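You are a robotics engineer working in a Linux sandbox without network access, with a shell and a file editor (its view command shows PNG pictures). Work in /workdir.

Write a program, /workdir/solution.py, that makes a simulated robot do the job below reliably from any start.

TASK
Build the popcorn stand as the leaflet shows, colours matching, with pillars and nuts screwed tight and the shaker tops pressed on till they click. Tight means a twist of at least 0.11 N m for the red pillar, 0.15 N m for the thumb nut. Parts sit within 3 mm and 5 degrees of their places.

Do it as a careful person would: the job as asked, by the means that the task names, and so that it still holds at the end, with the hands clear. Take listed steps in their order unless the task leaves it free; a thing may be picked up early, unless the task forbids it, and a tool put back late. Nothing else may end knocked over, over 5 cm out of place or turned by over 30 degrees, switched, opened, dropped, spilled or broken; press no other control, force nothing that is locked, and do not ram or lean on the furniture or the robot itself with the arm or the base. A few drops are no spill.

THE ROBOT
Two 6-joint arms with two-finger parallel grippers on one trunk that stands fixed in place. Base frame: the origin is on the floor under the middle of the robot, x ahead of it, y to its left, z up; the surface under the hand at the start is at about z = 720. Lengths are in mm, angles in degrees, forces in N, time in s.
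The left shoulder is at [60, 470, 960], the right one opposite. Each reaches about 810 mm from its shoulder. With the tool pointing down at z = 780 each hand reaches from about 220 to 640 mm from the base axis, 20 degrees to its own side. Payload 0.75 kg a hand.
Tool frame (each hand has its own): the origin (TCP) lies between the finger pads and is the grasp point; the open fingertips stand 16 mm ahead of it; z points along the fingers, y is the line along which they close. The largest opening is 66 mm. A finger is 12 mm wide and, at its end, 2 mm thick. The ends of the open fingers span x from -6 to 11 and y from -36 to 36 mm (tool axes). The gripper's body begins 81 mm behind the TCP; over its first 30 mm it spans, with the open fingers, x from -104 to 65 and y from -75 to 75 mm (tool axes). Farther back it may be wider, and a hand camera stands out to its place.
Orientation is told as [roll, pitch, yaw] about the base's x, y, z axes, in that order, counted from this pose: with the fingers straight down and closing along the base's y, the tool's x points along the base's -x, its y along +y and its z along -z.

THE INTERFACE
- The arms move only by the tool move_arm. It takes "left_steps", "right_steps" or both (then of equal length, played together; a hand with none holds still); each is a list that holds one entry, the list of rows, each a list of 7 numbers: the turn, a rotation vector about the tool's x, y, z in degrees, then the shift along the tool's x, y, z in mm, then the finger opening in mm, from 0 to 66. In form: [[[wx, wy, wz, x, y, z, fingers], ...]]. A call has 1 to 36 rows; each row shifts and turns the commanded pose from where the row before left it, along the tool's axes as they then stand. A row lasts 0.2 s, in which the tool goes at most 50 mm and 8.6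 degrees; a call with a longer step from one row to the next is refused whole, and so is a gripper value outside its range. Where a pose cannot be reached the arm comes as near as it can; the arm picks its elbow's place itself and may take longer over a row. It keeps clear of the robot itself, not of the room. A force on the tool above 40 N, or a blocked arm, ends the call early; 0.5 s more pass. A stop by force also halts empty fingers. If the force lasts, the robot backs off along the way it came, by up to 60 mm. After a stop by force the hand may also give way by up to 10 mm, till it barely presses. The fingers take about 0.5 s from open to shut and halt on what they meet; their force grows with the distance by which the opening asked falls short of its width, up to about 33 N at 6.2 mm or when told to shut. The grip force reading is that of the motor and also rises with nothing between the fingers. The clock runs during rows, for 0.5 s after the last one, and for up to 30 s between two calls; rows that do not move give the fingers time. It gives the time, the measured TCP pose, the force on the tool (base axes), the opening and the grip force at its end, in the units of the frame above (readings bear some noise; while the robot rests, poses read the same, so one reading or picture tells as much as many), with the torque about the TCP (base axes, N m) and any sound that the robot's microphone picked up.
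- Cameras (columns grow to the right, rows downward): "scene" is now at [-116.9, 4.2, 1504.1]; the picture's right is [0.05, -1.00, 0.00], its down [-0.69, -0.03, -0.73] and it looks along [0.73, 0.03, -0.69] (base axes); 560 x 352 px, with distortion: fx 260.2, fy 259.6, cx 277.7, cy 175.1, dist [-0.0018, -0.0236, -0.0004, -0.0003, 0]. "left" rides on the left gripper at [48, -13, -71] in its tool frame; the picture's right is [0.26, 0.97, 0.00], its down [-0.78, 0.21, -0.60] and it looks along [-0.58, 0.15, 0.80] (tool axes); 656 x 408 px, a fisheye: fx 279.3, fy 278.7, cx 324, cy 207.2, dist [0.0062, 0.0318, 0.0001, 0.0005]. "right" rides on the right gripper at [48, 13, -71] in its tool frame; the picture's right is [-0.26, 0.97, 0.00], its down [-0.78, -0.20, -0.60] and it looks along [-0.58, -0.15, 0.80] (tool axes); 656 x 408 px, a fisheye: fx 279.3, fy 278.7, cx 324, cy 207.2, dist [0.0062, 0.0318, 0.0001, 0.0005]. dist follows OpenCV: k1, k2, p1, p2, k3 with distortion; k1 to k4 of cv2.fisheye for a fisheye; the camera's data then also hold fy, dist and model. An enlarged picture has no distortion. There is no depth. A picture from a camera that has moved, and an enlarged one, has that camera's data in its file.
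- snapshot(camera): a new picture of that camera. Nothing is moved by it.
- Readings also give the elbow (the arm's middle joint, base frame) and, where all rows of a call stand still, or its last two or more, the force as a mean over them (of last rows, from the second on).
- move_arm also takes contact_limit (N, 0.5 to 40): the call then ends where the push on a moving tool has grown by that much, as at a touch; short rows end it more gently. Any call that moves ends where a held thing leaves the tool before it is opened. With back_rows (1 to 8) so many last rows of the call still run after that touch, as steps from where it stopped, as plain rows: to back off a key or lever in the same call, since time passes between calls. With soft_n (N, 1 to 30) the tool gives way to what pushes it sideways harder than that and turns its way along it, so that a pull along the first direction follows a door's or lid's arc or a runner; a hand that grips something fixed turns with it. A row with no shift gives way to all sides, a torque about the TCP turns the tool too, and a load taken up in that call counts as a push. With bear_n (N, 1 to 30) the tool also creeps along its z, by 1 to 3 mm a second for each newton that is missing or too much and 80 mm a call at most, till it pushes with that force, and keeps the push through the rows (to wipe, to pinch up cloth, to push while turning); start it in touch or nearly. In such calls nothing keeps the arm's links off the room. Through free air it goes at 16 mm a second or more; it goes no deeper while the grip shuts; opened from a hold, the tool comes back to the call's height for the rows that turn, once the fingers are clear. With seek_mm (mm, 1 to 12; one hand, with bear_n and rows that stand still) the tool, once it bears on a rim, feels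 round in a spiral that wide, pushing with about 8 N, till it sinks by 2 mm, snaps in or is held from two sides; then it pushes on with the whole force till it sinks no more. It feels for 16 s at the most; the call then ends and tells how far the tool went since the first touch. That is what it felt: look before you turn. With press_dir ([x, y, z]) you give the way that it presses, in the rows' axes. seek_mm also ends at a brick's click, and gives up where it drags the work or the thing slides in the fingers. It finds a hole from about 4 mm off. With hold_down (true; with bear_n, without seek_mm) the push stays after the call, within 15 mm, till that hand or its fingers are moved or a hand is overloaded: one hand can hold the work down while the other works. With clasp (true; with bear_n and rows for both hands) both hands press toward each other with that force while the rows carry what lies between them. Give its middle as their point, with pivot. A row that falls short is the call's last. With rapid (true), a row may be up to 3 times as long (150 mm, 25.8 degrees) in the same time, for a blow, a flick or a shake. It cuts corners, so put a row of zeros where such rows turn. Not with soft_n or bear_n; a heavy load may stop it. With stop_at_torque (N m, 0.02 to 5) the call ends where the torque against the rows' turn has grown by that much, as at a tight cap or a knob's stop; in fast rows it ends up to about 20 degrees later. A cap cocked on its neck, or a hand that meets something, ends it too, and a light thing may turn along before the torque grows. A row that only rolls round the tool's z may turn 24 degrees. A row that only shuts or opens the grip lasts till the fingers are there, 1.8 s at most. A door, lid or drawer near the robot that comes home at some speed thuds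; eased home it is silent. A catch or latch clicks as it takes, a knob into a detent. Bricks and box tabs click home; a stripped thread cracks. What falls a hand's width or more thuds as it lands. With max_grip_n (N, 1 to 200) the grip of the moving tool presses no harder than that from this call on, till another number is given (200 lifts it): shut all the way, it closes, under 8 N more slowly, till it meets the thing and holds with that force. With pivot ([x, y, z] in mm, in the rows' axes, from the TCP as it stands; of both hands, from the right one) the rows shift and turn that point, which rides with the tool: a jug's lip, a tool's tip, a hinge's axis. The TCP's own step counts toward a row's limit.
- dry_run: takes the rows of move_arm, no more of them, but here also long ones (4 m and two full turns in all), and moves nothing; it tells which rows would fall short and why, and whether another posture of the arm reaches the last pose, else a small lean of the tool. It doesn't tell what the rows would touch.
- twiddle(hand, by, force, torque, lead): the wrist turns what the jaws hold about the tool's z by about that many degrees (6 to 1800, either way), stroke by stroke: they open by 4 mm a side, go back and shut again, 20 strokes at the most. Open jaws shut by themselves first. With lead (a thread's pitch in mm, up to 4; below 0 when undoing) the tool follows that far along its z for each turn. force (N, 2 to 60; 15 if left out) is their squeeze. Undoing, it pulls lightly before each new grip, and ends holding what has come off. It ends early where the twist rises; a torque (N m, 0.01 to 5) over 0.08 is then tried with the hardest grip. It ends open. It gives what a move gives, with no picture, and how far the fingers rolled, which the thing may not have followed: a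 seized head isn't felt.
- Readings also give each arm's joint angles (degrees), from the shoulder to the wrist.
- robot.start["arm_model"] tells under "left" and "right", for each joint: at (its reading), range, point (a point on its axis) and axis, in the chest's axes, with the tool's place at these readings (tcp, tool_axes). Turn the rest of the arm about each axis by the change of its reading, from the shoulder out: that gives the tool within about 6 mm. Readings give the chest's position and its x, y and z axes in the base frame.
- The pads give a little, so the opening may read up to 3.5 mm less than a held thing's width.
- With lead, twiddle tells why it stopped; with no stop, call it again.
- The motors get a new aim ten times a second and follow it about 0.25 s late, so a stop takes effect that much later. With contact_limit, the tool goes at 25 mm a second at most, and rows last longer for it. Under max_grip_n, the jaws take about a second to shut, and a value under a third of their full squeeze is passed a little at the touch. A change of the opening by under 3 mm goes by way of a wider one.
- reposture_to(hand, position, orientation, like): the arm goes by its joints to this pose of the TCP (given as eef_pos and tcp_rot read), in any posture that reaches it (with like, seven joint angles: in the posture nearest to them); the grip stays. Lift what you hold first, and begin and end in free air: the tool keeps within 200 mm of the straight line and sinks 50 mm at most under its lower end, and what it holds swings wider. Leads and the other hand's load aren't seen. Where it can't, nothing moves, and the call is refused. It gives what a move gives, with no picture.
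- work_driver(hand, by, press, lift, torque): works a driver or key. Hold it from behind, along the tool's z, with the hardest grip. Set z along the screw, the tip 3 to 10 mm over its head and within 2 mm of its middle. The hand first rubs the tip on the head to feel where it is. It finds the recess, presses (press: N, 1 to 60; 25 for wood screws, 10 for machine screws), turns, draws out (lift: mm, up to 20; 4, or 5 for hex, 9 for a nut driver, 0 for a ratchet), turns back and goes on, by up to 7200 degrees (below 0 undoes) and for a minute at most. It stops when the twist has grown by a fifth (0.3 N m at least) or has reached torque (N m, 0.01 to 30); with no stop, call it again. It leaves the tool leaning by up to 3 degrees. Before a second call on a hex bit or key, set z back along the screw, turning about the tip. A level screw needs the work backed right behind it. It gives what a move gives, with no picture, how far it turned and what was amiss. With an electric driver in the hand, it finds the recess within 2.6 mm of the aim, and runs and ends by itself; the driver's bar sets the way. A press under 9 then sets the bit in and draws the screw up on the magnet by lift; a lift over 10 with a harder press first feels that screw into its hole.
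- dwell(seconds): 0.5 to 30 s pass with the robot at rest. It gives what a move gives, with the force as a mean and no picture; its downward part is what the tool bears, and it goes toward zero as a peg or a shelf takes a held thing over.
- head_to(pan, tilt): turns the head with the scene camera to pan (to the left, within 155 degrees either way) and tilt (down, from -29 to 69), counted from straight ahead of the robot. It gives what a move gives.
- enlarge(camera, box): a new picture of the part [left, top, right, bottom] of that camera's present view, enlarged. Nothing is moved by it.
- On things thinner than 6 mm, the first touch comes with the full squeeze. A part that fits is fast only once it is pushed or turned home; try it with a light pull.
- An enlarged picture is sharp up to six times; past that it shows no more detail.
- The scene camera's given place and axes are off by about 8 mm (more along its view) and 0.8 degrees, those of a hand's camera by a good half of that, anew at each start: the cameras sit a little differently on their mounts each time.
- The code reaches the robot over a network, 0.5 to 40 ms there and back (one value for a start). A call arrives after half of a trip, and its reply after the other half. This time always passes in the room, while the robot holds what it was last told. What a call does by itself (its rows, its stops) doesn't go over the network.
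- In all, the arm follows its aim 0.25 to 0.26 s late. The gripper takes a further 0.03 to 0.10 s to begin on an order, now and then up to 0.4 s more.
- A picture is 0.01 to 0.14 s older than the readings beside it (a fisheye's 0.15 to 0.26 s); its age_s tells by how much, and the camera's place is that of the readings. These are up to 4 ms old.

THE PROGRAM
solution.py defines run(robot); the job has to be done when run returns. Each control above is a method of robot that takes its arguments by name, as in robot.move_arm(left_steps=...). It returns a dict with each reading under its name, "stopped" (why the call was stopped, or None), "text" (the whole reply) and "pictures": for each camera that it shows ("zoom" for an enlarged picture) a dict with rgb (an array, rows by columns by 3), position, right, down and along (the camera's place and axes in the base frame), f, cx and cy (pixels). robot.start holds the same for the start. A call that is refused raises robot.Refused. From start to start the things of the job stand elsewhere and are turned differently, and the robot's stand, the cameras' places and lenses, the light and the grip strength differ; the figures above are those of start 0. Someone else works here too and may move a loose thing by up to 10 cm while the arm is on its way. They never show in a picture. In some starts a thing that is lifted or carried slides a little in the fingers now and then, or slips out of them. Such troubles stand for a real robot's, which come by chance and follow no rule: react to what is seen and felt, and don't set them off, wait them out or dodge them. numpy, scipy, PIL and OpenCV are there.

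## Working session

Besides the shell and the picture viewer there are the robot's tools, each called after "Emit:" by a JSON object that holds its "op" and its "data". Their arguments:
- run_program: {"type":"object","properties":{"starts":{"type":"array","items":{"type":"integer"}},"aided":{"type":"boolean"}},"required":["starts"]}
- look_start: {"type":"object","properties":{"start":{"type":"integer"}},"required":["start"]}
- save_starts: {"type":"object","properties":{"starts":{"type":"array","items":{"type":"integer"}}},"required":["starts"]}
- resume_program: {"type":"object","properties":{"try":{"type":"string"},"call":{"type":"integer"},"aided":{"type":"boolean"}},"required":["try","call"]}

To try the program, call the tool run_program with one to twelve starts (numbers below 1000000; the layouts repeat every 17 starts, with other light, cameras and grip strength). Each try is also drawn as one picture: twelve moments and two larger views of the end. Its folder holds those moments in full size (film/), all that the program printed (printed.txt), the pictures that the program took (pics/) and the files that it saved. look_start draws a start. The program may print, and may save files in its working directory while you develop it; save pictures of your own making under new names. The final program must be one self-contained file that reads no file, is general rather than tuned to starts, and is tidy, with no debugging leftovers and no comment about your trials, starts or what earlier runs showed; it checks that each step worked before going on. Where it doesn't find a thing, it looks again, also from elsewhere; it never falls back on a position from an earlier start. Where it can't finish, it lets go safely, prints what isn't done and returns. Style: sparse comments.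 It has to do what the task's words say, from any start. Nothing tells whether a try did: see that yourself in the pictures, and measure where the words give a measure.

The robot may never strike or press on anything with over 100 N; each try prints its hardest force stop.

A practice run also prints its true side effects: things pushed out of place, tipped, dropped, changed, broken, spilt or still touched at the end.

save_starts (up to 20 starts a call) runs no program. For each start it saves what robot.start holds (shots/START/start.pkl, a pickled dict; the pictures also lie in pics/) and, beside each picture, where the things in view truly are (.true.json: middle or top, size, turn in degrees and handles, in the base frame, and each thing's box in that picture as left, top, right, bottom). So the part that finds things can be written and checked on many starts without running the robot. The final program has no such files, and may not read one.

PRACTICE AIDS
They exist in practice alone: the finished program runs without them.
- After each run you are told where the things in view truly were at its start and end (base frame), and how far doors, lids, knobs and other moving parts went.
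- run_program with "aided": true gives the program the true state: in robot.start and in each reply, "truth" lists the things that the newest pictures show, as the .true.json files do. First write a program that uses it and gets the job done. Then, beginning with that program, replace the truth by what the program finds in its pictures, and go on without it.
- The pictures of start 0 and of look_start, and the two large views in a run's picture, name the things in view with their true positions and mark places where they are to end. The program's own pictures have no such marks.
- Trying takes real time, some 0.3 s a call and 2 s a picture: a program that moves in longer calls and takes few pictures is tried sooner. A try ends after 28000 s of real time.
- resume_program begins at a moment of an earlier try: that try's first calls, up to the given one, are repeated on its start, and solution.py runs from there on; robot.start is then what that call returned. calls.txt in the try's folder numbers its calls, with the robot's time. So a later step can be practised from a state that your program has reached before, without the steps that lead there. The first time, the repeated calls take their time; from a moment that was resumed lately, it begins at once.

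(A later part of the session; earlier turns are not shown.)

```bash
cd /workdir && cat src/c_vision.py
```

```text
# ------------------------------------------------------------------ vision

def sample(image, uv):
    flat = np.float32(uv).reshape(-1, 2)
    padded = np.resize(flat, (len(flat) // 512 + 1, 512, 2))
    values = cv2.remap(image, padded, None, cv2.INTER_LINEAR).reshape(-1, *image.shape[2:])
    return values[:len(flat)].reshape(*uv.shape[:-1], *image.shape[2:])


def blur(image, sigma):
    return cv2.GaussianBlur(image, (0, 0), sigma)


def ramp(value, low, high):
    return np.clip((value - low) / (high - low), 0, 1)


class View:
    """A picture with its camera; channels are log brightness and two colour ratios."""

    def __init__(self, picture, eye, R, hidden=None):
        self.eye, self.R, self.rgb = eye, R, picture['rgb']
        self.focus = vec(picture['f'], picture.get('fy', picture['f']))
        self.centre = vec(picture['cx'], picture['cy'])
        self.fisheye = picture['dist'] if picture.get('model') == 'fisheye' else None
        r, g, b = cv2.split(np.log(blur(np.float32(self.rgb), 0.7) + 8))
        self.image = cv2.merge([(r + g + b) / 3, 2.5 * (r - g), 1.5 * (b - g)])
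        self.mask = np.ones_like(r) if hidden is None else np.float32(~hidden)
        if self.fisheye is not None:
            v, u = np.indices(r.shape)
            self.mask *= np.hypot(u - self.centre[0], v - self.centre[1]) < 1.13 * self.focus[0]
        self.mask[[0, -1]] = self.mask[:, [0, -1]] = 0
        self.mask = cv2.erode(self.mask, np.ones((5, 5)))
        gx, gy = (cv2.Sobel(blur(self.image, 0.8), -1, *d) / 8 for d in ((1, 0), (0, 1)))
        flow = cv2.merge([(gx * gx - gy * gy).sum(2), 2 * (gx * gy).sum(2)])
        self.faint = 0.008 + 1.5 * np.sqrt(np.median(norm(flow)[self.mask > 0]))
        self.flow = np.float32(flow / (norm(flow)[..., None] + self.faint ** 2))

    def project(self, P, eye=None, R=None):
        d = (P - (self.eye if eye is None else eye)) @ (self.R if R is None else R)
        if self.fisheye is None:
            return d[..., :2] / np.maximum(d[..., 2:], 1) * self.focus + self.centre
        r = np.hypot(d[..., :1], d[..., 1:2]) + 1e-9
        a = np.arctan2(r, d[..., 2:])
        bent = a * np.polyval([*self.fisheye[::-1], 1], np.minimum(a * a, 2))
        return d[..., :2] * (bent / r) * self.focus + self.centre

    def normals(self, points, ways):
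        uv = self.project(points)
        along = unit(self.project(points + 0.1 * ways) - uv)
        return uv, along[..., ::-1] * [1, -1]

    def cover(self, points):
        """Leaves the convex hull of these points out of all fits."""
        hull = cv2.convexHull(np.int32(self.project(points)))
        cv2.fillConvexPoly(self.mask, hull, 0)
        cv2.polylines(self.mask, [hull], True, 0, 9)

    @cached_property
    def fields(self):
        return {sigma: blur(self.flow * self.mask[..., None], sigma) for sigma in (1.5, 3)}

    def scale(self, P):
        """Roughly the pixels per mm at P."""
        return self.focus[0] / (norm(P - self.eye) if self.fisheye is not None
                                else (P - self.eye) @ self.R[:, 2])

    def agreement(self, sigma, points, ways, moved):
        """How well edges run along an outline, for each moved copy of its points."""
        n = self.normals(points, ways)[1]
        doubled = np.float32(np.c_[n[:, 0] ** 2 - n[:, 1] ** 2, 2 * n[:, 0] * n[:, 1]])
        return sample(self.fields[sigma], self.project(moved)).reshape(len(moved), -1) @ doubled.ravel()

    def match(self, points, ways, reach):
        """Finds an edge across each outline point: points, pixels, normals, weights."""
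        shown = sample(self.mask, self.project(points)) > 0.99
        points = points[shown]
        uv, n = self.normals(points, ways[shown])
        steps = np.arange(-reach - 1, reach + 1.01, 0.5)
        across = uv[:, None] + n[:, None] * steps[:, None]
        along = n[:, None, ::-1] * [1.5, -1.5]
        strip = sum(sample(self.image, across + k * along) for k in (-1, 0, 1)) / 3
        G = norm(strip[:, 2:] - strip[:, :-2])
        a, b, c, steps = G[:, :-2], G[:, 1:-1], G[:, 2:], steps[2:-2]
        doubled = np.c_[n[:, 0] ** 2 - n[:, 1] ** 2, 2 * n[:, 0] * n[:, 1]]
        aligned = (unit(sample(self.flow, across[:, 2:-2])) * doubled[:, None]).sum(2)
        strength = b * b / (b * b + self.faint ** 2) * ramp(aligned, 0.2, 0.8)
        strength *= (b >= a) & (b > c) & (sample(self.mask, across[:, 2:-2]) > 0.99)
        liked = strength * b ** 0.3 * np.exp(-0.5 * (steps / reach) ** 2)
        best = np.arange(len(points)), liked.argmax(1)
        bend = np.minimum(a[best] - 2 * b[best] + c[best], -1e-9)
        offset = steps[best[1]] + 0.25 * np.clip((a[best] - c[best]) / bend, -1, 1)
        return points, uv + n * offset[:, None], n, strength[best]

    @cached_property
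    def colours(self):
        """How much each pixel looks red, yellow, blue or like varnished wood."""
        red, blue = self.image[..., 1] / 2.5, self.image[..., 2] / 1.5
        red = red - np.clip(np.median(red[self.mask > 0]) - 0.08, -0.1, 0.1)
        blue = blue - np.clip(np.median(blue[self.mask > 0]) + 0.18, -0.12, 0.12)
        maps = {'red': ramp(red, 0.25, 0.5) * ramp(red + 1.5 * blue, 0, 0.2),
                'yellow': ramp(-blue - 0.5 * red, 0.4, 0.6) * ramp(-blue - 2 * red, -0.05, 0.15),
                'blue': ramp(blue - red, 0.3, 0.5) * ramp(blue, 0.08, 0.2),
                'wood': ramp(red, 0.14, 0.28) * ramp(-blue - red, -0.2, -0.05)}
        maps['wood'] *= 1 - maps['yellow']
        return {name: np.float32(image * self.mask) for name, image in maps.items()}


def overhead(views):
    """Blends pictures taken from one place into a view straight down, a pixel a mm."""
    (x0, y0), (x1, y1) = AREA[0] - [50, 100], AREA[1] + [130, 50]
    eye, height = views[0].eye, TABLE + 15
    P = grid(np.arange(x1, x0, -1), np.arange(y1, y0, -1), [height]).reshape(int(x1 - x0), -1, 3)
    rgb, total = np.zeros(P.shape), np.zeros(P.shape[:2])
    for view in views:
        uv = view.project(P)
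        weight = np.maximum(np.minimum(uv, vec(*view.mask.shape[::-1]) - 1 - uv), 0).prod(2)
        rgb[weight > 0] += sample(view.rgb, uv[weight > 0]) * weight[weight > 0, None]
        total += weight
    picture = {'rgb': np.uint8(rgb / (total[..., None] + 1e-9) + 0.5),
               'f': eye[2] - height, 'cx': y1 - eye[1], 'cy': x1 - eye[0]}
    return View(picture, eye, np.c_[-Y, -X, -Z], hidden=total == 0)


def adjust(misses, weights, x, spread, scale):
    """Robust least squares for parameters that are 0 within `spread` beforehand."""
    for _ in range(2):
        r = misses(x)
        J = np.array([misses(x + step) - r for step in 1e-3 * np.eye(len(x))]).T / 1e-3
        change = np.zeros(len(x))
        for _ in range(5):
            w = weights / (1 + ((r + J @ change) / scale) ** 2)
            change = -np.linalg.solve(J.T @ (w[:, None] * J) + np.diag(spread ** -2.0),
                                      J.T @ (w * r) + x / spread ** 2)
        x = x + change
    return x


def off_edge(view, found, P=None, eye=None, R=None):
    points, pixels, normals, _ = found
    return ((view.project(points if P is None else P, eye, R) - pixels) * normals).sum(1)


def likeness(thing, views, others=()):
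    """The share of a thing's visible outline that lies on edges in the pictures."""
    good = count = 0
    for view in views:
        found = view.match(*thing.outline(view.eye, others), 2)
        slack = max(0.8, 0.5 * view.scale(thing.middle))
        good += (found[3] * ramp(-abs(off_edge(view, found)) / slack, -1.5, -0.75)).sum()
        count += len(found[0])
    return good / max(count, 25)


def fit(thing, views, spread, others=(), frame=np.eye(3), pivot=None, tries=400):
    """Fits a thing's outline to pictures.

    `spread` tells how far it may shift along and turn about the axes of `frame`.
    Gives the fitted thing and its likeness.
    """
    spread = np.maximum(vec(*spread), 1e-3)
    pivot = thing.middle if pivot is None else pivot

    def turned(x):
        return rot(x[..., 3:] @ frame.T)

    def moved(P, x):
        shift = pivot + x[..., :3] @ frame.T
        return (P - pivot) @ np.swapaxes(turned(x), -1, -2) + shift[..., None, :]

    def posed(x):
        return thing.at(moved(thing.p[None], x)[0], turned(x) @ thing.R)

    x = np.zeros(6)
    outlines = [thing.outline(view.eye, others) for view in views]
    if tries:
        outlines = [(P[::len(P) // 100 + 1], T[::len(P) // 100 + 1]) for P, T in outlines]
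        random, scatter = np.random.default_rng(0), np.diag(spread ** 2)
        for sigma, rounds in ((3, (4, 2, 1)), (1.5, (1, 1, 1, 1))):
            for more in rounds:
                xs = x + random.standard_normal((more * tries, 6)) @ np.linalg.cholesky(scatter).T
                score = sum(view.agreement(sigma, P, T, moved(P, xs))
                            for view, (P, T) in zip(views, outlines))
                best = xs[np.argsort(0.05 * norm(xs / spread) ** 2 - score)[:20]]
                x, scatter = best[0], (best - best[0]).T @ (best - best[0]) / 20
    for reach in (4, 3, 2, 1.5):
        now = posed(x)
        found = [view.match(*now.outline(view.eye, others), reach) for view in views]
        before = [thing.place(now.local(f[0])) for f in found]

        def misses(x):
            return np.concatenate([off_edge(view, f, moved(P, x))
                                   for view, f, P in zip(views, found, before)])
        x = adjust(misses, np.concatenate([f[3] for f in found]), x, spread, reach / 4)
    return posed(x), likeness(posed(x), views, others)


def clearest(views, thing, count, others=()):
    """The pictures that show a thing largest and most nearly whole."""
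    def worth(view):
        return sample(view.mask, view.project(thing.cloud)).mean() ** 2 * view.scale(thing.middle)
    views = [view for view in sorted(views, key=worth)[::-1][:count + 2] if worth(view) > 0.2]
    if others:
        views.sort(key=lambda view: -worth(view) * shown(thing, view, others))
    return views[:count]


def shown(thing, view, others):
    points = thing.outline(view.eye, others)[0]
    return sample(view.mask, view.project(points)).sum() / len(thing.outline(view.eye)[0])


def scan(views, poses, places, sigma, keep, tints=None):
    """The likeliest few of all the poses, each with its middle tried over all places."""
    hits, tiles = [], np.floor(places[:, :2] / (35 * sigma)) @ [1000, 1]
    for tile in np.unique(tiles):
        here = places[tiles == tile]
        shifts = (here - here.mean(0))[:, None]
        moved = [pose.at(pose.p + here.mean(0) - pose.middle * [1, 1, 0]) for pose in poses]
        used = clearest(views, moved[0], 3)
        for pose in moved:
            score = np.zeros(len(here))
            for view in used:
                P, T = pose.outline(view.eye)
                P, T = P[::len(P) // 100 + 1], T[::len(P) // 100 + 1]
                score += view.agreement(sigma, P, T, P + shifts) / len(P) / len(used)
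                if tints:
                    score += 0.3 * painted(pose, view, tints[view], shifts) / len(used)
            hits.append((score.max(), pose.at(pose.p + shifts[score.argmax(), 0])))
    best = []
    for _, pose in sorted(hits, key=lambda hit: -hit[0]):
        if len(best) < keep and all(norm(pose.cloud - b.cloud).max() > 10 * sigma for b in best):
            best.append(pose)
    return best


def painted(thing, view, tint, shifts=0):
    """How much of a round thing's coloured surface shows that colour."""
    shape = thing.shape
    spots = thing.place(shape.paint[shape.shows(shape.paint, thing.local(view.eye))])
    share = sample(tint, view.project(spots + shifts)).sum(-1) / max(len(spots), 1)
    return np.minimum(share / (0.3 if shape is TUB else 0.5), 1)


def rested(thing, floor):
    return thing.at(thing.p + Z * (floor - thing.cloud[:, 2].min()))


def lying(shape, yaw):
    """The turn of a round thing on its side, with its top toward `yaw`."""
    (r0, z0), (r1, z1) = shape.profile[:2]
    return rz(yaw) @ ry(heading(vec(r1 - r0, z1 - z0)))


def find_plate(view, thing, yaws, low, high):
    places = grid(*map(np.arange, low, high, (5, 5)), [0])
    poses = [thing.at(thing.p, rz(yaw) @ thing.R) for yaw in yaws]
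    fits = [fit(pose, [view], (4, 4, 0.5, 0, 0, 2), tries=100)[0]
            for pose in scan([view], poses, places, 3, 6)]
    fits = [fit(pose, [view], (4, 4, 4, 0.5, 0.5, 1), tries=0) for pose in fits]
    return max(fits, key=lambda f: f[1])


def find_flat(views, thing, known, area):
    """Looks for a flat part that is turned about as it was, or else lies any way round."""
    places = grid(*map(np.arange, *area, (4, 4)), [0])
    best = fit(thing, views, leeway(thing, known, 5), known, tries=150)
    kept = [thing.at(thing.p, rz(yaw) @ thing.R) for yaw in range(-40, 41, 4)]
    fallen = [rested(thing.at(thing.p, rz(yaw)), TABLE + 4) for yaw in range(0, 360, 5)]
    for poses in (kept, fallen):
        for pose in scan(views[:1], poses, places, 3, 4) if best[1] < 0.5 else ():
            found = fit(pose, views, (4, 4, 4, 1, 1, 2), known, tries=100)
            if found[1] > best[1] and shown(found[0], views[0], known) > 0.5:
                best = found
    return best


def find_round(views, thing, known, area=AREA):
    """Looks for a round part, standing or lying, that is none of the known things."""
    places = grid(*map(np.arange, *area, (2, 2)), [0])
    places[:, 2] = floor_under(places, known)
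    tints, lit = {}, False
    for view in views:
        tint = tints[view] = view.colours[thing.colour].copy()
        for other in known:
            if other.colour == thing.colour and (other.middle - view.eye) @ view.R[:, 2] > 0:
                cv2.fillConvexPoly(tint, cv2.convexHull(np.int32(view.project(other.cloud))), 0)
        middles = view.project(places + Z * min(thing.shape.top / 2, 30))
        lit |= sample(blur(tint, 10), middles) > 0.04
    places = places[lit]
    for other in known:
        places = places[other.distance(places + 12 * Z) > 2]
    best = thing, 0
    for turns, odds in (([np.eye(3)], 1), (lying(thing.shape, np.arange(0, 360, 12)), 0.8)):
        poses = [rested(thing.at(thing.p, R), 0) for R in turns]
        for pose in scan(views, poses, places, 1.5, 4, tints):
            for floor in floors_near(pose, known):
                sight = pose.middle - views[0].eye
                guess = pose.at(pose.p + sight * (rested(pose, floor).p - pose.p)[2] / sight[2])
                found, score = fit(guess, views, leeway(pose, known, 3), known, tries=80)
                colour = max(painted(found, view, tints[view]) for view in views)
                share = max(shown(found, view, known) for view in views)
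                sunk = (floor_under(found.cloud, known) - found.cloud[:, 2] > 4).mean()
                score *= odds * min(1.5 * colour, 1) * min(2 * share, 1) * (1 - sunk)
                if score > best[1] and all(other.distance(found.middle) > 3 for other in known):
                    best = found, score
        if best[1] > 0.7:
            break
    return best


def floors_near(thing, known):
    ring = raised(circle(0, 0, thing.shape.radius + 3, 12), 0)
    return np.unique(floor_under(thing.middle + ring, known))


def leeway(thing, known, shift):
    """How far a part at rest may be from where it is thought to be."""
    if isinstance(thing.shape, Plate):
        return shift, shift, 1.5, 1, 1, 2
    lean = 1 if len(floors_near(thing, known)) == 1 else 14 if thing.shape.top < 30 else 4
    return shift, shift, 1.5, lean, lean, 5 if thing.tilt > 10 else 0


def floor_under(P, known):
    """The height of the table, or of the board or base, under these points."""
    floor = np.full(P.shape[:-1], TABLE)
    for other in known:
        if (shape := other.shape) in (BOARD, BASE):
            x, y, _ = np.moveaxis(other.local(P * [1, 1, 0] + TABLE * Z), -1, 0)
            for figure, height in ((shape.whole, shape.floor or 0), (shape.holed, shape.top)):
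                floor = np.where(figure.distance(x, y) < 0, TABLE + height, floor)
    return floor


def hand_view(arm, picture):
    view = View(picture, *arm.camera(arm.raw, arm.errors))
    for side in (-1, 1):
        for z in range(16, -64, -10):
            view.cover(finger(vec(z + 1, z - 10), arm.width, side) @ arm.R.T + arm.p)
    return view


ARM_ERRORS = vec(1.5, 1.5, 1.5, 3, 3, 3, 4, 4, 5, 0.4, 0.4, 0.3, 5, 5, 5, 0.8, 0.8, 0.01)


def calibrate(arms, shots, top, base):
    """Fits the errors of both arms and of the scene camera to their pictures of the base.

    Gives the base, the scene camera's error and the likeness in each hand picture.
    """
    spread = np.r_[ARM_ERRORS, ARM_ERRORS, 8, 8, 8, 0.8, 0.8, 0.8, 30, 30, 0.1, 0.01, 0.01, 3]
    views, told = [view for _, _, view in shots] + [top], (top.eye, top.R)
    level = base.at(vec(*base.p[:2], TABLE), rz(heading(base.R[:, 0])))

    def cameras(x):
        hands = [arm.camera(raw, x[18 * arms.index(arm):][:18]) for arm, raw, _ in shots]
        return hands + [(told[0] + x[36:39], rot(x[39:42]) @ told[1])]

    def placed(x):
        return level.at(level.p + x[42:45], rot(x[45:]) @ level.R)

    x = np.zeros(48)
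    for doubt, scales in ((3.5, (40, 15, 6, 2, 1)), (1, (4, 2, 1)), (0, (0.5,)), (0, (0.4,))):
        seen = [fit(base, [view], doubt * vec(4, 4, 4, 1, 1, 1), pivot=view.eye, tries=200)
                if doubt else (base, likeness(base, [view])) for view in views[:-1]] + [(base, 1)]
        found = [view.match(*pose.outline(view.eye), 2) for view, (pose, _) in zip(views, seen)]
        points = [pose.local(f[0]) for f, (pose, _) in zip(found, seen)]
        weights = np.concatenate([f[3] * score ** 4 for f, (_, score) in zip(found, seen)])

        def misses(x):
            now = placed(x)
            return np.concatenate([off_edge(view, f, now.place(P), *camera)
                                   for view, f, P, camera in zip(views, found, points, cameras(x))])
        for scale in scales:
            x = adjust(misses, weights / max(scale, 1) ** 2, x, spread, scale)
        for view, camera in zip(views, cameras(x)):
            view.eye, view.R = camera
        base = placed(x)
        log('   calib', vec(*[s for _, s in seen]))
    for arm, errors in zip(arms, x[:36].reshape(2, 18)):
        arm.correct(errors)
        log('   errors', errors)
    log('   scene', x[36:42])
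    return base, x[36:42], vec(*[likeness(base, [view]) for view in views[:-1]])


def round_parts():
    parts = [Thing(f'{colour} {name}', shape, colour=colour) for name, shape in
             (('tub', TUB), ('shaker', SHAKER), ('top', TOP)) for colour in POCKETS]
    return parts + [Thing(f'{side} {name}', shape, colour=colour) for name, shape, colour in
                    (('pillar', PILLAR, 'red'), ('nut', NUT, 'wood')) for side in STUDS]


def find_fixtures(view):
    """Finds the rack and the sign, the two boards and the leaflet."""
    def find(name, shape, height, lean, low, high):
        thing, score = find_plate(view, Thing(name, shape, Z * (TABLE + height), rx(lean)),
                                  range(-102, -77, 4), low, high)
        log('   found', name, thing.p.round(), round(heading(thing.R[:, 0]), 1), round(score, 2))
        return thing
    rack = find('rack', RACK, 25, 0, (420, 60), (700, 440))
    left = fit(Thing('left board', BOARD, vec(*rack.p[:2], TABLE), rz(heading(rack.R[:, 0]))),
               [view], (3, 3, 0, 0, 0, 1), [rack], tries=50)[0]
    sign = find('sign', SIGN, 9, 90, left.p[:2] + [70, -50], left.p[:2] + [150, 50])
    right = find('right board', BOARD, 0, 0, (450, -520), (660, -180))
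    middle = (left.p[1] + right.p[1]) / 2
    leaflet = find('leaflet', LEAFLET, 0, 64, (720, middle - 20), (850, middle + 20))
    sign.colour, rack.colour = 'red', 'wood'
    holder = Thing('holder', Block(-30, -10, 0, 30, 10, 18), sign.p, rz(heading(sign.R[:, 0])))
    ribs = Thing('ribs', Block(-36, -50, 9, 36, 50, 20), left.p, left.R)
    prop = Thing('prop', Block(-210, 30, 0, 210, 200, 60), leaflet.p, rz(heading(leaflet.R[:, 0])))
    wall = Thing('wall', Block(-500, -100, 0, 1500, 0, 2000), Y * (middle - 590))
    return [rack, sign, left, right, leaflet, holder, ribs, prop, wall,
            Thing('table', Block(100, -1000, 0, 1000, 1000, TABLE)),
            Thing('trunk', Block(-300, -600, 0, 175, 600, 830))]
```

```bash
cd /workdir && cat src/d_plan.py
```

```text
# ---------------------------------------------------------------- planning

Grasp = namedtuple('Grasp', 'held opening width force cost')
Choice = namedtuple('Choice', 'cost arm grasp thing')
WORK_PLACE, WORK_YAW = vec(320, -35), -90.0
FLOORS = ('table', 'left board', 'right board')
# Where a round part can be held across: height, opening, width and a cost.
WAISTS = {PILLAR: [(29, 46, 24, 0)], NUT: [(12, 46, 24, 0)], TOP: [(11, 58, 37, 0)],
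          SHAKER: [(37, 58, 37, 0), (59, 58, 31, 3)],
          TUB: [(52, OPEN, 53, 0), (70, OPEN, 56, 1), (16, 56, 46, 3)]}
HAND_BALLS = np.array([(x, y, -86, 14) for x in (-10, 10) for y in range(-66, 67, 22)] + [
    (56, -15, -81, 19), (35, -10, -88, 13), (-12, 0, -117, 32), (-55, 0, -125, 22),
    (-80, 0, -120, 22), (-100, 0, -114, 22), (0, 0, -160, 40), (0, 0, -200, 45)], float)


def hand_balls(arm, opening, held):
    """The hand and what it holds as rows of x, y, z and radius."""
    heights = (16, 10, 3, -5, -14, -24, -35, -45, -60, -75)
    points = [finger(heights, opening, side, (-1, 0, 1)) for side in (-1, 1)]
    points += [held.cloud] if held else []
    return np.vstack([raised(np.vstack(points), 0), HAND_BALLS * [1, arm.sign, 1, 1]])


def gaps(arm, p, R, opening, things, held=None):
    """For each pose of the tool, how near the hand comes to any of the things."""
    balls = hand_balls(arm, opening, held)
    P = p[:, None] + balls[:, :3] @ np.swapaxes(R, 1, 2)
    gap = np.full(len(p), 80.0)
    for thing in things:
        near = thing.distance(p - 80 * R[..., 2]) < 230
        if near.any():
            gap[near] = np.minimum(gap[near], (thing.distance(P[near]) - balls[:, 3]).min(1))
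    return gap


def tool_pose(held, p, R):
    """Where the tool is when the thing that it holds is at (p, R)."""
    R = R @ held.R.T
    return p - R @ held.p, R


def grasps(thing, final):
    """The ways to hold a thing, best first; final ones are fit for mounting it."""
    shape, ways = thing.shape, []

    def add(place, R, depth, opening, width, cost, force=200, across=PAD_X):
        held = thing.at(np.zeros(3), np.eye(3)).within(place - R @ vec(across, 0, depth), R)
        ways.append(Grasp(held, opening, width, force, cost))

    flips = DOWN @ rz([0, 180])
    depths = {8: 0, 10.5: 0.8} if final else {8: 0, 10.5: 0.8, 13: 4}
    if shape is BASE:
        for x, lean, flip in product((-33, 33), range(-40, 41, 10), flips):
            add(vec(x, POCKET_Y, 14.5 + abs(lean) / 10), rz(90) @ ry(lean) @ flip,
                16, 50, 27, abs(lean) / 12)
    elif shape is RACK:
        for flip in flips:
            add(vec(-33, 0, 4), rz(90) @ flip, 12, 35, 11, 0)
    elif shape is SIGN:
        for lean, depth, flip in product((50, 55, 60), (6, 17.8), flips):
            add(vec(0, 37, 0), rx(lean - 90) @ rz(90) @ flip, depth, OPEN, 59,
                (lean - 50) / 30 + depth / 6)
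    elif shape is TUB and final:
        for flip in flips:
            add(vec(0, 27.6, 76), rx(-5.4) @ flip, 8, 36, 3, 0, 15)
    else:
        for (height, opening, width, cost), lean, depth in product(
                WAISTS[shape][:1 if final else None], [0] if final else range(-175, 181, 5), depths):
            add(Z * height, ry(lean) @ DOWN, depth, opening, width,
                cost + abs(lean) / 30 + depths[depth], 15 if shape is TUB else 200, PAD_X if lean else 0)
    return sorted(ways, key=lambda grasp: grasp.cost)


def snug(grasp):
    """The same grasp with the fingers opening only a little."""
    return grasp._replace(opening=min(grasp.opening, grasp.width + 12))


def rests(shape):
    """The turns in which a part is put down, the preferred one first."""
    if isinstance(shape, Plate):
        return [(np.eye(3), range(0, 360, 15))]
    return [(np.eye(3), (0,)), (lying(shape, 180), (-30, 0, 30))]


class Planner:
    """Knows where things are and finds poses and paths between them."""

    def __init__(self, arms):
        self.arms = self.left, self.right = arms
        self.things = {}
        self.mounted, self.keep_out, self.due = set(), [], None

    def note(self, *things):
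        self.things.update((thing.name, thing) for thing in things)

    def others(self, *names):
        return [thing for name, thing in self.things.items() if name not in names]

    def choose(self, arm, grasp, thing, shifts=np.zeros((1, 3)), costs=0.0, yaws=(0,),
               roll=None, skip=(), rise=15):
        """The best way for the hand to be on a thing, shifted and turned; None if none."""
        spins = np.arange(0, 360, 10) if isinstance(thing.shape, Round) else [0]
        turns = (rz(yaws)[:, None] @ thing.R @ rz(spins)).reshape(-1, 3, 3)
        axes = turns @ grasp.held.R.T
        turns = turns[(axes[:, 2, 2] < -0.3) & (abs(axes[:, 2, 1]) < 0.72)]
        M = np.tile(turns, (len(shifts), 1, 1))
        P = np.repeat(thing.middle + shifts, len(turns), 0) - M @ thing.shape.middle
        p, R = tool_pose(grasp.held, P, M)
        q = arm.inverse(p, R)
        cost = np.repeat(costs + np.zeros(len(shifts)), len(turns)) + grasp.cost
        cost += 6 * abs(R[:, 2, 1]) + 2 * (1 + R[:, 2, 2]) + ~arm.reaches(q, 6)
        cost += abs(q[:, 5] - arm.q[5]) / 400 if roll is None else abs(q[:, 5] - roll) / 60
        above, behind = arm.inverse(p + rise * Z, R), arm.inverse(p - 45 * R[..., 2], R)
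        swerve = np.maximum(abs(above - q), abs(behind - q))[:, [3, 5]].max(1)
        cost += swerve / 30
        fine = np.flatnonzero(arm.reaches(q, 2) & arm.reaches(above) & arm.reaches(behind) & (swerve < 45))
        fine = fine[np.argsort(cost[fine])[:120]]
        if not len(fine):
            return None
        p, R, P, M, cost = p[fine], R[fine], P[fine], M[fine], cost[fine]
        solids, back = self.others(thing.name, *FLOORS, *skip), -R[..., 2]
        gap = np.min([gaps(arm, p + way, R, grasp.opening, solids)
                      for way in (3 * Z, 25 * back, 55 * back, 25 * Z, 55 * Z)], 0)
        low = gaps(arm, p, R, grasp.opening, [self.things[name] for name in FLOORS])
        own = gaps(arm, -np.outer([0, 8, 16, 25], Z), np.tile(np.eye(3), (4, 1, 1)),
                   grasp.opening, [grasp.held]).min()
        cost += np.maximum(16 - gap, 0) ** 2 / 40
        cost[(gap < 3) | (low < (-1 if thing.shape is SIGN else 1.2)) | (own < 0.9)] = np.inf
        i = cost.argmin()
        return Choice(cost[i], arm, grasp, thing.at(P[i], M[i])) if cost[i] < np.inf else None

    def ways_to_take(self, arms, thing, final=False, skip=()):
        ways = [self.choose(arm, grasp, thing, skip=skip)
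                for arm in arms for grasp in grasps(thing, final)]
        return sorted(filter(None, ways), key=lambda way: way.cost)

    def way_to_put(self, arm, grasp, taker, turn, yaws=(0,)):
        """The best free place, within easy reach of `taker`, to put a thing down so turned."""
        thing = rested(grasp.held.at(np.zeros(3), turn), 0)
        thing = thing.at(thing.p - thing.middle * [1, 1, 0])
        radius = norm(thing.cloud[:, :2]).max()
        P = grid(range(280, 640, 15), range(-620, 540, 15), [0])
        floors = floor_under(P[:, None] + raised(circle(0, 0, radius + 8, 12), 0), self.others())
        P[:, 2] = floors.max(1)
        room = np.min([other.distance(P + 15 * Z) - radius for other in
                       self.others(thing.name, *FLOORS) + self.keep_out], 0)
        reach = norm((P - taker.origin)[:, :2])
        fine = (np.ptp(floors, axis=1) == 0) & (room > 22) & (reach > 250) & (reach < 565)
        costs = np.maximum(70 - room, 0) / 20 + abs(reach - 400) / 300
        costs += np.maximum(200 - self.things['wall'].distance(P), 0) / 50
        P, costs = P[fine], costs[fine]
        if thing.name == self.due and radius < 15:
            corner = self.things['base'].place(vec(-110 * taker.sign, POCKET_Y, BASE.top))
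            P, costs = np.vstack([P, corner]), np.r_[costs, 0]
        return self.choose(arm, grasp, thing, P + 7 * Z * (thing.shape is SIGN), costs, yaws)

    def way_to_shift(self, thing, taker, skip=()):
        """How to take a thing and put it down where it is easier for `taker` to get."""
        takes = self.ways_to_take(self.arms, thing, skip=skip)
        for turn, yaws in rests(thing.shape):
            best = np.inf, None
            for take in takes:
                if take.cost + take.grasp.cost < best[0] - 0.7:
                    put = self.way_to_put(take.arm, take.grasp, taker, turn, yaws)
                    if put and take.cost + put.cost < best[0]:
                        best = take.cost + put.cost, (take, put)
            if best[1]:
                return best[1]
        return None

    def way_to_mount(self, arm, grasp, seat):
        under = ['base', 'rack'] + [seat.name.replace('top', 'shaker')]
        return self.choose(arm, snug(grasp), seat, roll=-135 if seat.shape in TIGHT else None,
                           skip=under[:1 if seat.shape is SHAKER else 3], rise=SEATS[seat.name].entry + 22)

    def way_to_drag(self, path):
        """The grip that takes the base farthest along the path, and how many poses that is."""
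        poses = np.array([base.p for base in path]), np.array([base.R for base in path])
        options = []
        for way in self.ways_to_take(self.arms, path[0]):
            p, R = tool_pose(way.grasp.held, *poses)
            q = way.arm.inverse(p, R)
            solids = self.others('base', *FLOORS, *self.mounted)
            fine = way.arm.reaches(q, 3) & (gaps(way.arm, p, R, way.grasp.opening, solids) > 10)
            options.append((way, 1 + np.cumprod(fine[1:] & (abs(np.diff(q, axis=0)).max(1) < 20)).sum()))
        options = [option for option in options if option[1] > 1]
        if not options:
            raise Setback('the base cannot be reached')
        return max(options, key=lambda option: option[1] + 5 * (option[1] == len(path)) - option[0].cost)

    def route(self, arm, goal, margin=28.0):
        """Joint angles that lead up, over everything and down to the goal."""
        (a, A), (b, B) = arm.forward(arm.q), arm.forward(goal)
        solids, balls = self.others(), hand_balls(arm, arm.opening, arm.held)
        hang = max((balls[:, 3] - balls[:, :3] @ R[2]).max() for R in (A, B))
        least = TABLE + 108 + hang if norm((a - b)[:2]) > 50 else min(a[2], b[2])
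        best = -np.inf, None
        for higher, inward in product(range(0, 200, 25), (0, 12, 26)):
            up, down = arm.rise(arm.q, least + higher), arm.rise(goal, least + higher)
            over = arm.arc(up[-1], down[-1], -inward * arm.sign)
            path = np.vstack([up, over, down[-2::-1]])
            P, R = arm.forward(path)
            gap = gaps(arm, P, R, max(arm.opening, arm.width), solids, arm.held)
            wanted = np.minimum(norm((P - a)[:, :2]) / 3 + min(gap[0], margin / 2) - 3,
                                norm((P - b)[:, :2]) / 3 + min(gap[-1], margin / 2) - 3)
            spare = (gap - np.minimum(wanted, margin)).min()
            best = max(best, (spare, path[1:]), key=lambda option: option[0])
            if spare >= 0:
                break
        if best[0] < -8:
            raise Setback('there is no free way for the arm')
        return best[1]

    def viewpoints(self, arm, target, near, far, slant, margin):
        """Random joint angles from which the hand camera sees the target, and its places."""
        random, n, gaze = np.random.default_rng(0), 5000, ry(-19) @ Z
        way = unit(random.normal(Z, [slant, slant, 0], (n, 3)))
        R = swing(gaze, -way) @ rot(gaze * random.uniform(-180, 180, (n, 1)))
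        eye = target + way * random.uniform(near, far, (n, 1))
        p = eye - R @ (CAMERA * [1, arm.sign, 1])
        q = arm.inverse(p, R)
        fine = arm.reaches(q, 6) & (R[:, 2, 2] < -0.55) & (p[:, 2] > TABLE + 110 + margin) & (p[:, 0] > 250)
        fine[fine] = gaps(arm, p[fine], R[fine], OPEN, self.others(), arm.held) > margin
        if not fine.any():
            raise Setback('no place to look from')
        return q[fine], eye[fine]

    def varied_views(self, arm, target, count):
        """A round of viewpoints that differ as much as they can in every joint."""
        q, _ = self.viewpoints(arm, target, 230, 480, 0.5, 70)
        spaced = q / [12, 15, 25, 25, 25, 70]
        picked = [norm(spaced - spaced.mean(0)).argmin()]
        while len(picked) < count:
            picked.append(norm(spaced[:, None] - spaced[picked]).min(1).argmax())
        return sorted(q[picked], key=lambda q: q[5])

    def base_path(self):
        """Poses that lead the base out from between the boards, round, and to the work place."""
        base, yaw = self.things['base'], heading(self.things['base'].R[:, 0])
        middle = np.mean([self.things[name].p[1] for name in FLOORS[1:]])
        turn = wrap(WORK_YAW - yaw)
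        marks = [(*base.p[:2], yaw), (*WORK_PLACE, yaw + turn)]
        if abs(turn) > 12:
            marks[1:1] = [(362, middle, yaw), (362, middle, yaw + turn)]
        if marks[-2][0] > WORK_PLACE[0] + 20 and abs(middle - WORK_PLACE[1]) > 30:
            marks[-1:-1] = [(WORK_PLACE[0], middle, yaw + turn)]
        path = [base]
        for a, b in zip(np.array(marks), np.array(marks[1:])):
            for x, y, yaw in np.linspace(a, b, int(norm((b - a) / [10, 10, 3.5])) + 2)[1:]:
                path.append(base.at(vec(x, y, base.p[2]), rz(yaw)))
        return path
```

```bash
cd /workdir && cat src/e_handle.py
```

```text
# ---------------------------------------------------------------- handling

SEEN = 0.42


class Handler(Planner):
    """Looks at things, takes them and puts them down."""

    def __init__(self, robot):
        super().__init__([Arm(robot, 'left'), Arm(robot, 'right')])
        self.robot = robot
        self.scene_error = np.zeros(6)
        self.parts = {thing.name: thing for thing in round_parts()}
        self.sure, self.takers = set(), {}

    def go(self, arm, q, margin=28.0):
        other = self.arms[arm is self.left]
        if norm(other.p - self.rest_place(other)) > 60:
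            self.park(other)
        self.move(arm, self.route(arm, q, margin))

    def move(self, arm, path):
        last = path[-2] if len(path) > 1 else arm.q
        if not arm.follow(np.vstack([path[:-1], 0.3 * last + 0.7 * path[-1], path[-1]])):
            raise Setback(arm.stopped)

    @staticmethod
    def rest_place(arm):
        return vec(250, 430 * arm.sign, 1080)

    def park(self, arm):
        self.move(arm, self.route(arm, arm.inverse(self.rest_place(arm), DOWN)))

    def look(self, arm):
        """A picture of the hand camera, taken when the arm has come to rest."""
        for _ in range(4):
            before = arm.raw
            arm.send([arm.aim])
            if abs(arm.raw - before).max() < 0.15:
                break
        view = hand_view(arm, self.robot.snapshot(camera=arm.side)['pictures'][arm.side])
        log_view(view, arm)
        return view

    def look_at(self, arm, target, count=1, distance=220):
        """Pictures of a place from above, each from another side."""
        q, eyes = self.viewpoints(arm, target, distance, distance + 90, 0.4, 25)
        ways, views = unit(eyes - target), []
        cost = between(ways, Z) / 25 + norm(eyes - target) / 60
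        for _ in range(count):
            i = (cost + abs(q - arm.q).max(1) / 90).argmin()
            self.go(arm, q[i])
            views.append(self.look(arm))
            cost += np.maximum(30 - between(ways, ways[i]), 0) / 5
        return views

    def survey(self):
        """A view of the whole table from the scene camera."""
        for arm in self.arms:
            self.park(arm)
        self.robot.head_to(pan=0, tilt=45)
        self.robot.dwell(seconds=0.5)

        def view(picture):
            return View(picture, picture['position'] + self.scene_error[:3],
                        rot(self.scene_error[3:]) @ camera_axes(picture))

        def starts(values, size, limit):
            low, high = max(values.min(), 0), min(values.max(), limit)
            return np.linspace(low, high - size, int((high - low) / (0.92 * size)) + 1)

        whole = view(self.robot.snapshot(camera='scene')['pictures']['scene'])
        u, v = whole.project(grid(*np.linspace(*AREA, 20).T, [TABLE, TABLE + 90])).T
        high = int(0.55 * np.ptp(v))
        wide, zooms = int(1.6 * high), []
        for top in starts(v, high, whole.mask.shape[0]):
            for left in starts(u[abs(v - top - high / 2) < high / 2], wide, whole.mask.shape[1]):
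                box = [int(left), int(top), int(left) + wide, int(top) + high]
                zooms.append(view(self.robot.enlarge(camera='scene', box=box)['pictures']['zoom']))
        top = overhead(zooms)
        log_view(top, None)
        return top

    def nearest_arm(self, place):
        return self.left if place[1] > 0 else self.right

    def lose(self, thing):
        self.parts[thing.name] = thing
        self.things.pop(thing.name, None)
        self.sure.discard(thing.name)

    def spot(self, views, name, centre=None, reach=0):
        """Searches pictures for a part and notes it; tells whether it was there."""
        thing, known = self.things.get(name) or self.parts[name], self.others(name)
        area = AREA if centre is None else (centre[:2] - reach, centre[:2] + reach)
        if isinstance(thing.shape, Round):
            found, score = find_round(views, thing, known, area)
        else:
            found, score = find_flat(views, thing, known, area)
        log_spot(self, views, thing, known, area, found, score)
        if score > SEEN:
            self.note(found)
        return score > SEEN

    def inspect(self, name, reach=24, count=1):
        """Takes a close look at a part where it was last, and at its neighbours."""
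        thing = self.things.get(name) or self.parts[name]
        arm = self.nearest_arm(thing.middle)
        views = self.look_at(arm, thing.middle, count, 170 + reach + thing.shape.size / 2)
        if not self.spot(views, name, thing.middle, reach):
            self.lose(thing)
            return False
        self.sure.add(name)
        for other in self.others(*self.sure):
            if isinstance(other.shape, Round) and norm(other.middle - thing.middle) < 130:
                if shown(other, views[0], self.others(other.name)) > 0.7:
                    self.spot(views, other.name, other.middle, 24)
        return True

    def locate(self, name):
        """Makes sure where a part is, looking ever farther afield."""
        if name in self.sure or name in self.things and self.inspect(name):
            return self.things[name]
        if self.parts[name].p.any() and self.inspect(name, 130, 2) and self.inspect(name):
            return self.things[name]
        if self.spot([self.survey()], name) and self.inspect(name):
            return self.things[name]
        places = grid((720, 540, 340), (420, 250, 50, -150, -330, -490), [TABLE])
        side = 1 if self.parts[name].shape in (PILLAR, NUT, SIGN, RACK) else -1
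        for place in sorted(places, key=lambda place: side * place[1] < 0):
            with suppress(Setback):
                views = self.look_at(self.nearest_arm(place), place, 1, 290)
                if self.spot(views, name, place, 150) and self.inspect(name, count=2):
                    return self.things[name]
        raise Setback(f'the {name} is nowhere to be seen')

    def refit(self, views, thing, spread, tries=120, **options):
        """Fits a thing anew where it is thought to be."""
        known = self.others(thing.name, *FLOORS)
        known += [arm.held.moved(arm.p, arm.R) for arm in self.arms
                  if arm.held and arm.held.name != thing.name]
        found, score = fit(thing, views, spread, known, tries=tries, **options)
        log_fit(self, views, thing, spread, known, dict(options, tries=tries), found, score)
        return found, score

    def check_hold(self, arm, view):
        """Measures how the part lies in the fingers, allowing for a slide."""
        thing = arm.grasp.held.moved(arm.p, arm.R)
        rock = 2 if thing.shape in (RACK, TUB) else 0.4
        options = dict(frame=arm.R, pivot=arm.p + 8 * arm.R[:, 2])
        found, score = self.refit([view], thing, (1.2, 0.7, 1.2, rock, 1.5, rock), **options)
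        if score < 0.8:
            slid, better = self.refit([view], thing, (3, 0.7, 5, rock, 15, rock), tries=600, **options)
            if better > score + 0.1:
                found, score = slid, better
                arm.grasp = arm.grasp._replace(held=found.within(arm.p, arm.R))
        if score < 0.35:
            raise Setback(f'the {thing.name} is not in the hand as it should be')
        arm.held = found.within(arm.p, arm.R)

    def grip(self, way):
        """Goes to a thing, looks at it on the way in, and shuts the fingers on it."""
        _, arm, grasp, thing = way
        p, R = tool_pose(grasp.held, thing.p, thing.R)
        arm.opening, views = OPEN, []
        self.go(arm, arm.inverse(p - 65 * R[:, 2], R, 12))
        for back, shift in ((30, 4), (0, 2)):
            views.append(self.look(arm))
            spread = leeway(thing, self.others(), shift)
            found, _ = self.refit(views, thing, spread)
            if likeness(found, views[-1:], self.others(thing.name, *FLOORS)) < 0.3:
                self.lose(thing)
                raise Setback(f'the {thing.name} is no longer where it was')
            level = spread[3] <= 1 and thing.shape is not SIGN and found.tilt < 5
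            thing = found.at(found.p, swing(found.R[:, 2], Z) @ found.R) if level else found
            p, R = tool_pose(grasp.held, thing.p, thing.R)
            if back:
                arm.slide(p - back * R[:, 2], R, 15)
                arm.settle(p - back * R[:, 2], R, 2, height=4, turn=2)
        self.note(thing)
        self.sure.discard(thing.name)
        arm.fingers(grasp.opening, max_grip_n=grasp.force)
        if not arm.slide(p + Z, R, 8):
            raise Setback(arm.stopped)
        arm.settle(p, R, 0.8, height=1.0, turn=1.5)
        if norm(arm.p - p) > 5:
            raise Setback(f'the fingers did not get round the {thing.name}')
        arm.fingers(0)
        if not -4 < arm.width - grasp.width < 3:
            arm.fingers(grasp.opening)
            raise Setback(f'the fingers did not shut on the {thing.name}')
        held = thing.within(arm.p, arm.R)
        arm.held = grasp.held.at(grasp.held.p + (held.middle - grasp.held.middle) * [1, 0, 1])
        arm.grasp = grasp._replace(held=arm.held, width=arm.width)
        arm.slipped = False
        self.lose(thing)

    def take(self, way):
        self.grip(way)
        self.lift(way.arm)
        self.check_hold(way.arm, self.look(way.arm))

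    def lift(self, arm):
        rise = np.outer([2, 5, 9, 14, 20, 28, 38, 50], Z)
        self.move(arm, arm.inverse(arm.p + rise, np.tile(arm.R, (len(rise), 1, 1)), 12))

    def still_holds(self, arm):
        return not arm.slipped and abs(arm.width - arm.grasp.width) < 8

    def release(self, arm, opening=None):
        """Opens the hand, notes where the part is, and backs away."""
        thing = arm.held.moved(arm.p, arm.R)
        arm.ease()
        arm.fingers(opening or arm.grasp.opening)
        arm.held = None
        self.note(thing)
        self.withdraw(arm)
        return thing

    def withdraw(self, arm):
        back = np.outer([4, 10, 20, 35, 55], -arm.R[:, 2])
        self.move(arm, arm.inverse(arm.p + back, np.tile(arm.R, (len(back), 1, 1)), 12))

    def put(self, arm, thing):
        """Sets the held thing down in the given pose."""
        p, R = tool_pose(arm.held, thing.p, thing.R)
        self.go(arm, arm.inverse(p + 20 * Z, R, 12))
        arm.slide(p + 4 * Z, R, 6)
        arm.lower(p - 2 * Z, R, push=4.5)
        self.release(arm)

    def set_aside(self, arm, taker):
        """Puts the held thing down at a free place, standing if that can be done."""
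        grasp = arm.grasp._replace(held=arm.held)
        for turn, yaws in rests(arm.held.shape):
            way = self.way_to_put(arm, grasp, taker, turn, yaws)
            if way:
                return self.put(arm, way.thing)
        raise Setback(f'there is no place to put the {arm.held.name}')

    def shift(self, name, taker, waiting=()):
        """Moves a part to a handier place, or else first whatever is in its way."""
        thing = self.locate(name)
        way = None if thing.shape is RACK else self.way_to_shift(thing, taker)
        log('  shift', name, way and (way[0].arm.side, round(way[0].cost, 1), way[1].thing.middle.round(), round(way[1].thing.tilt)))
        if way:
            self.take(way[0])
            return self.set_aside(way[0].arm, taker)
        return self.make_room(thing, lambda skip: self.way_to_shift(thing, taker, skip), waiting)

    def make_room(self, thing, possible, waiting=()):
        """Moves away one of the neighbours without which something would be possible."""
        near = [other for other in self.others(thing.name, *waiting)
                if other.name in self.takers and other.name not in self.mounted
                and other.shape is not RACK and norm(other.middle - thing.middle) < 260]
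        names = [other.name for other in sorted(near, key=lambda other: other.middle[0])]
        for skip in [*combinations(names, 1), *combinations(names, 2), names]:
            if skip and possible(skip):
                self.keep_out.append(self.things[skip[0]])
                try:
                    return self.shift(skip[0], self.takers[skip[0]], (thing.name, *waiting))
                finally:
                    self.keep_out.pop()
        self.sure.discard(thing.name)
        raise Setback(f'the {thing.name} cannot be reached')

    def fetch(self, name, seat):
        """Brings a part into the hand that mounts it, held as is needed for that."""
        arm = self.takers[name]

        def ways(skip=()):
            return [way for way in self.ways_to_take([arm], thing, True, skip)
                    if self.way_to_mount(arm, way.grasp, seat)]

        for _ in range(6):
            thing = self.locate(name)
            found = ways()
            if found:
                return self.take(found[0])
            if isinstance(thing.shape, Round):
                self.shift(name, arm)
            else:
                self.make_room(thing, ways)
        raise Setback(f'the {name} cannot be taken')
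```

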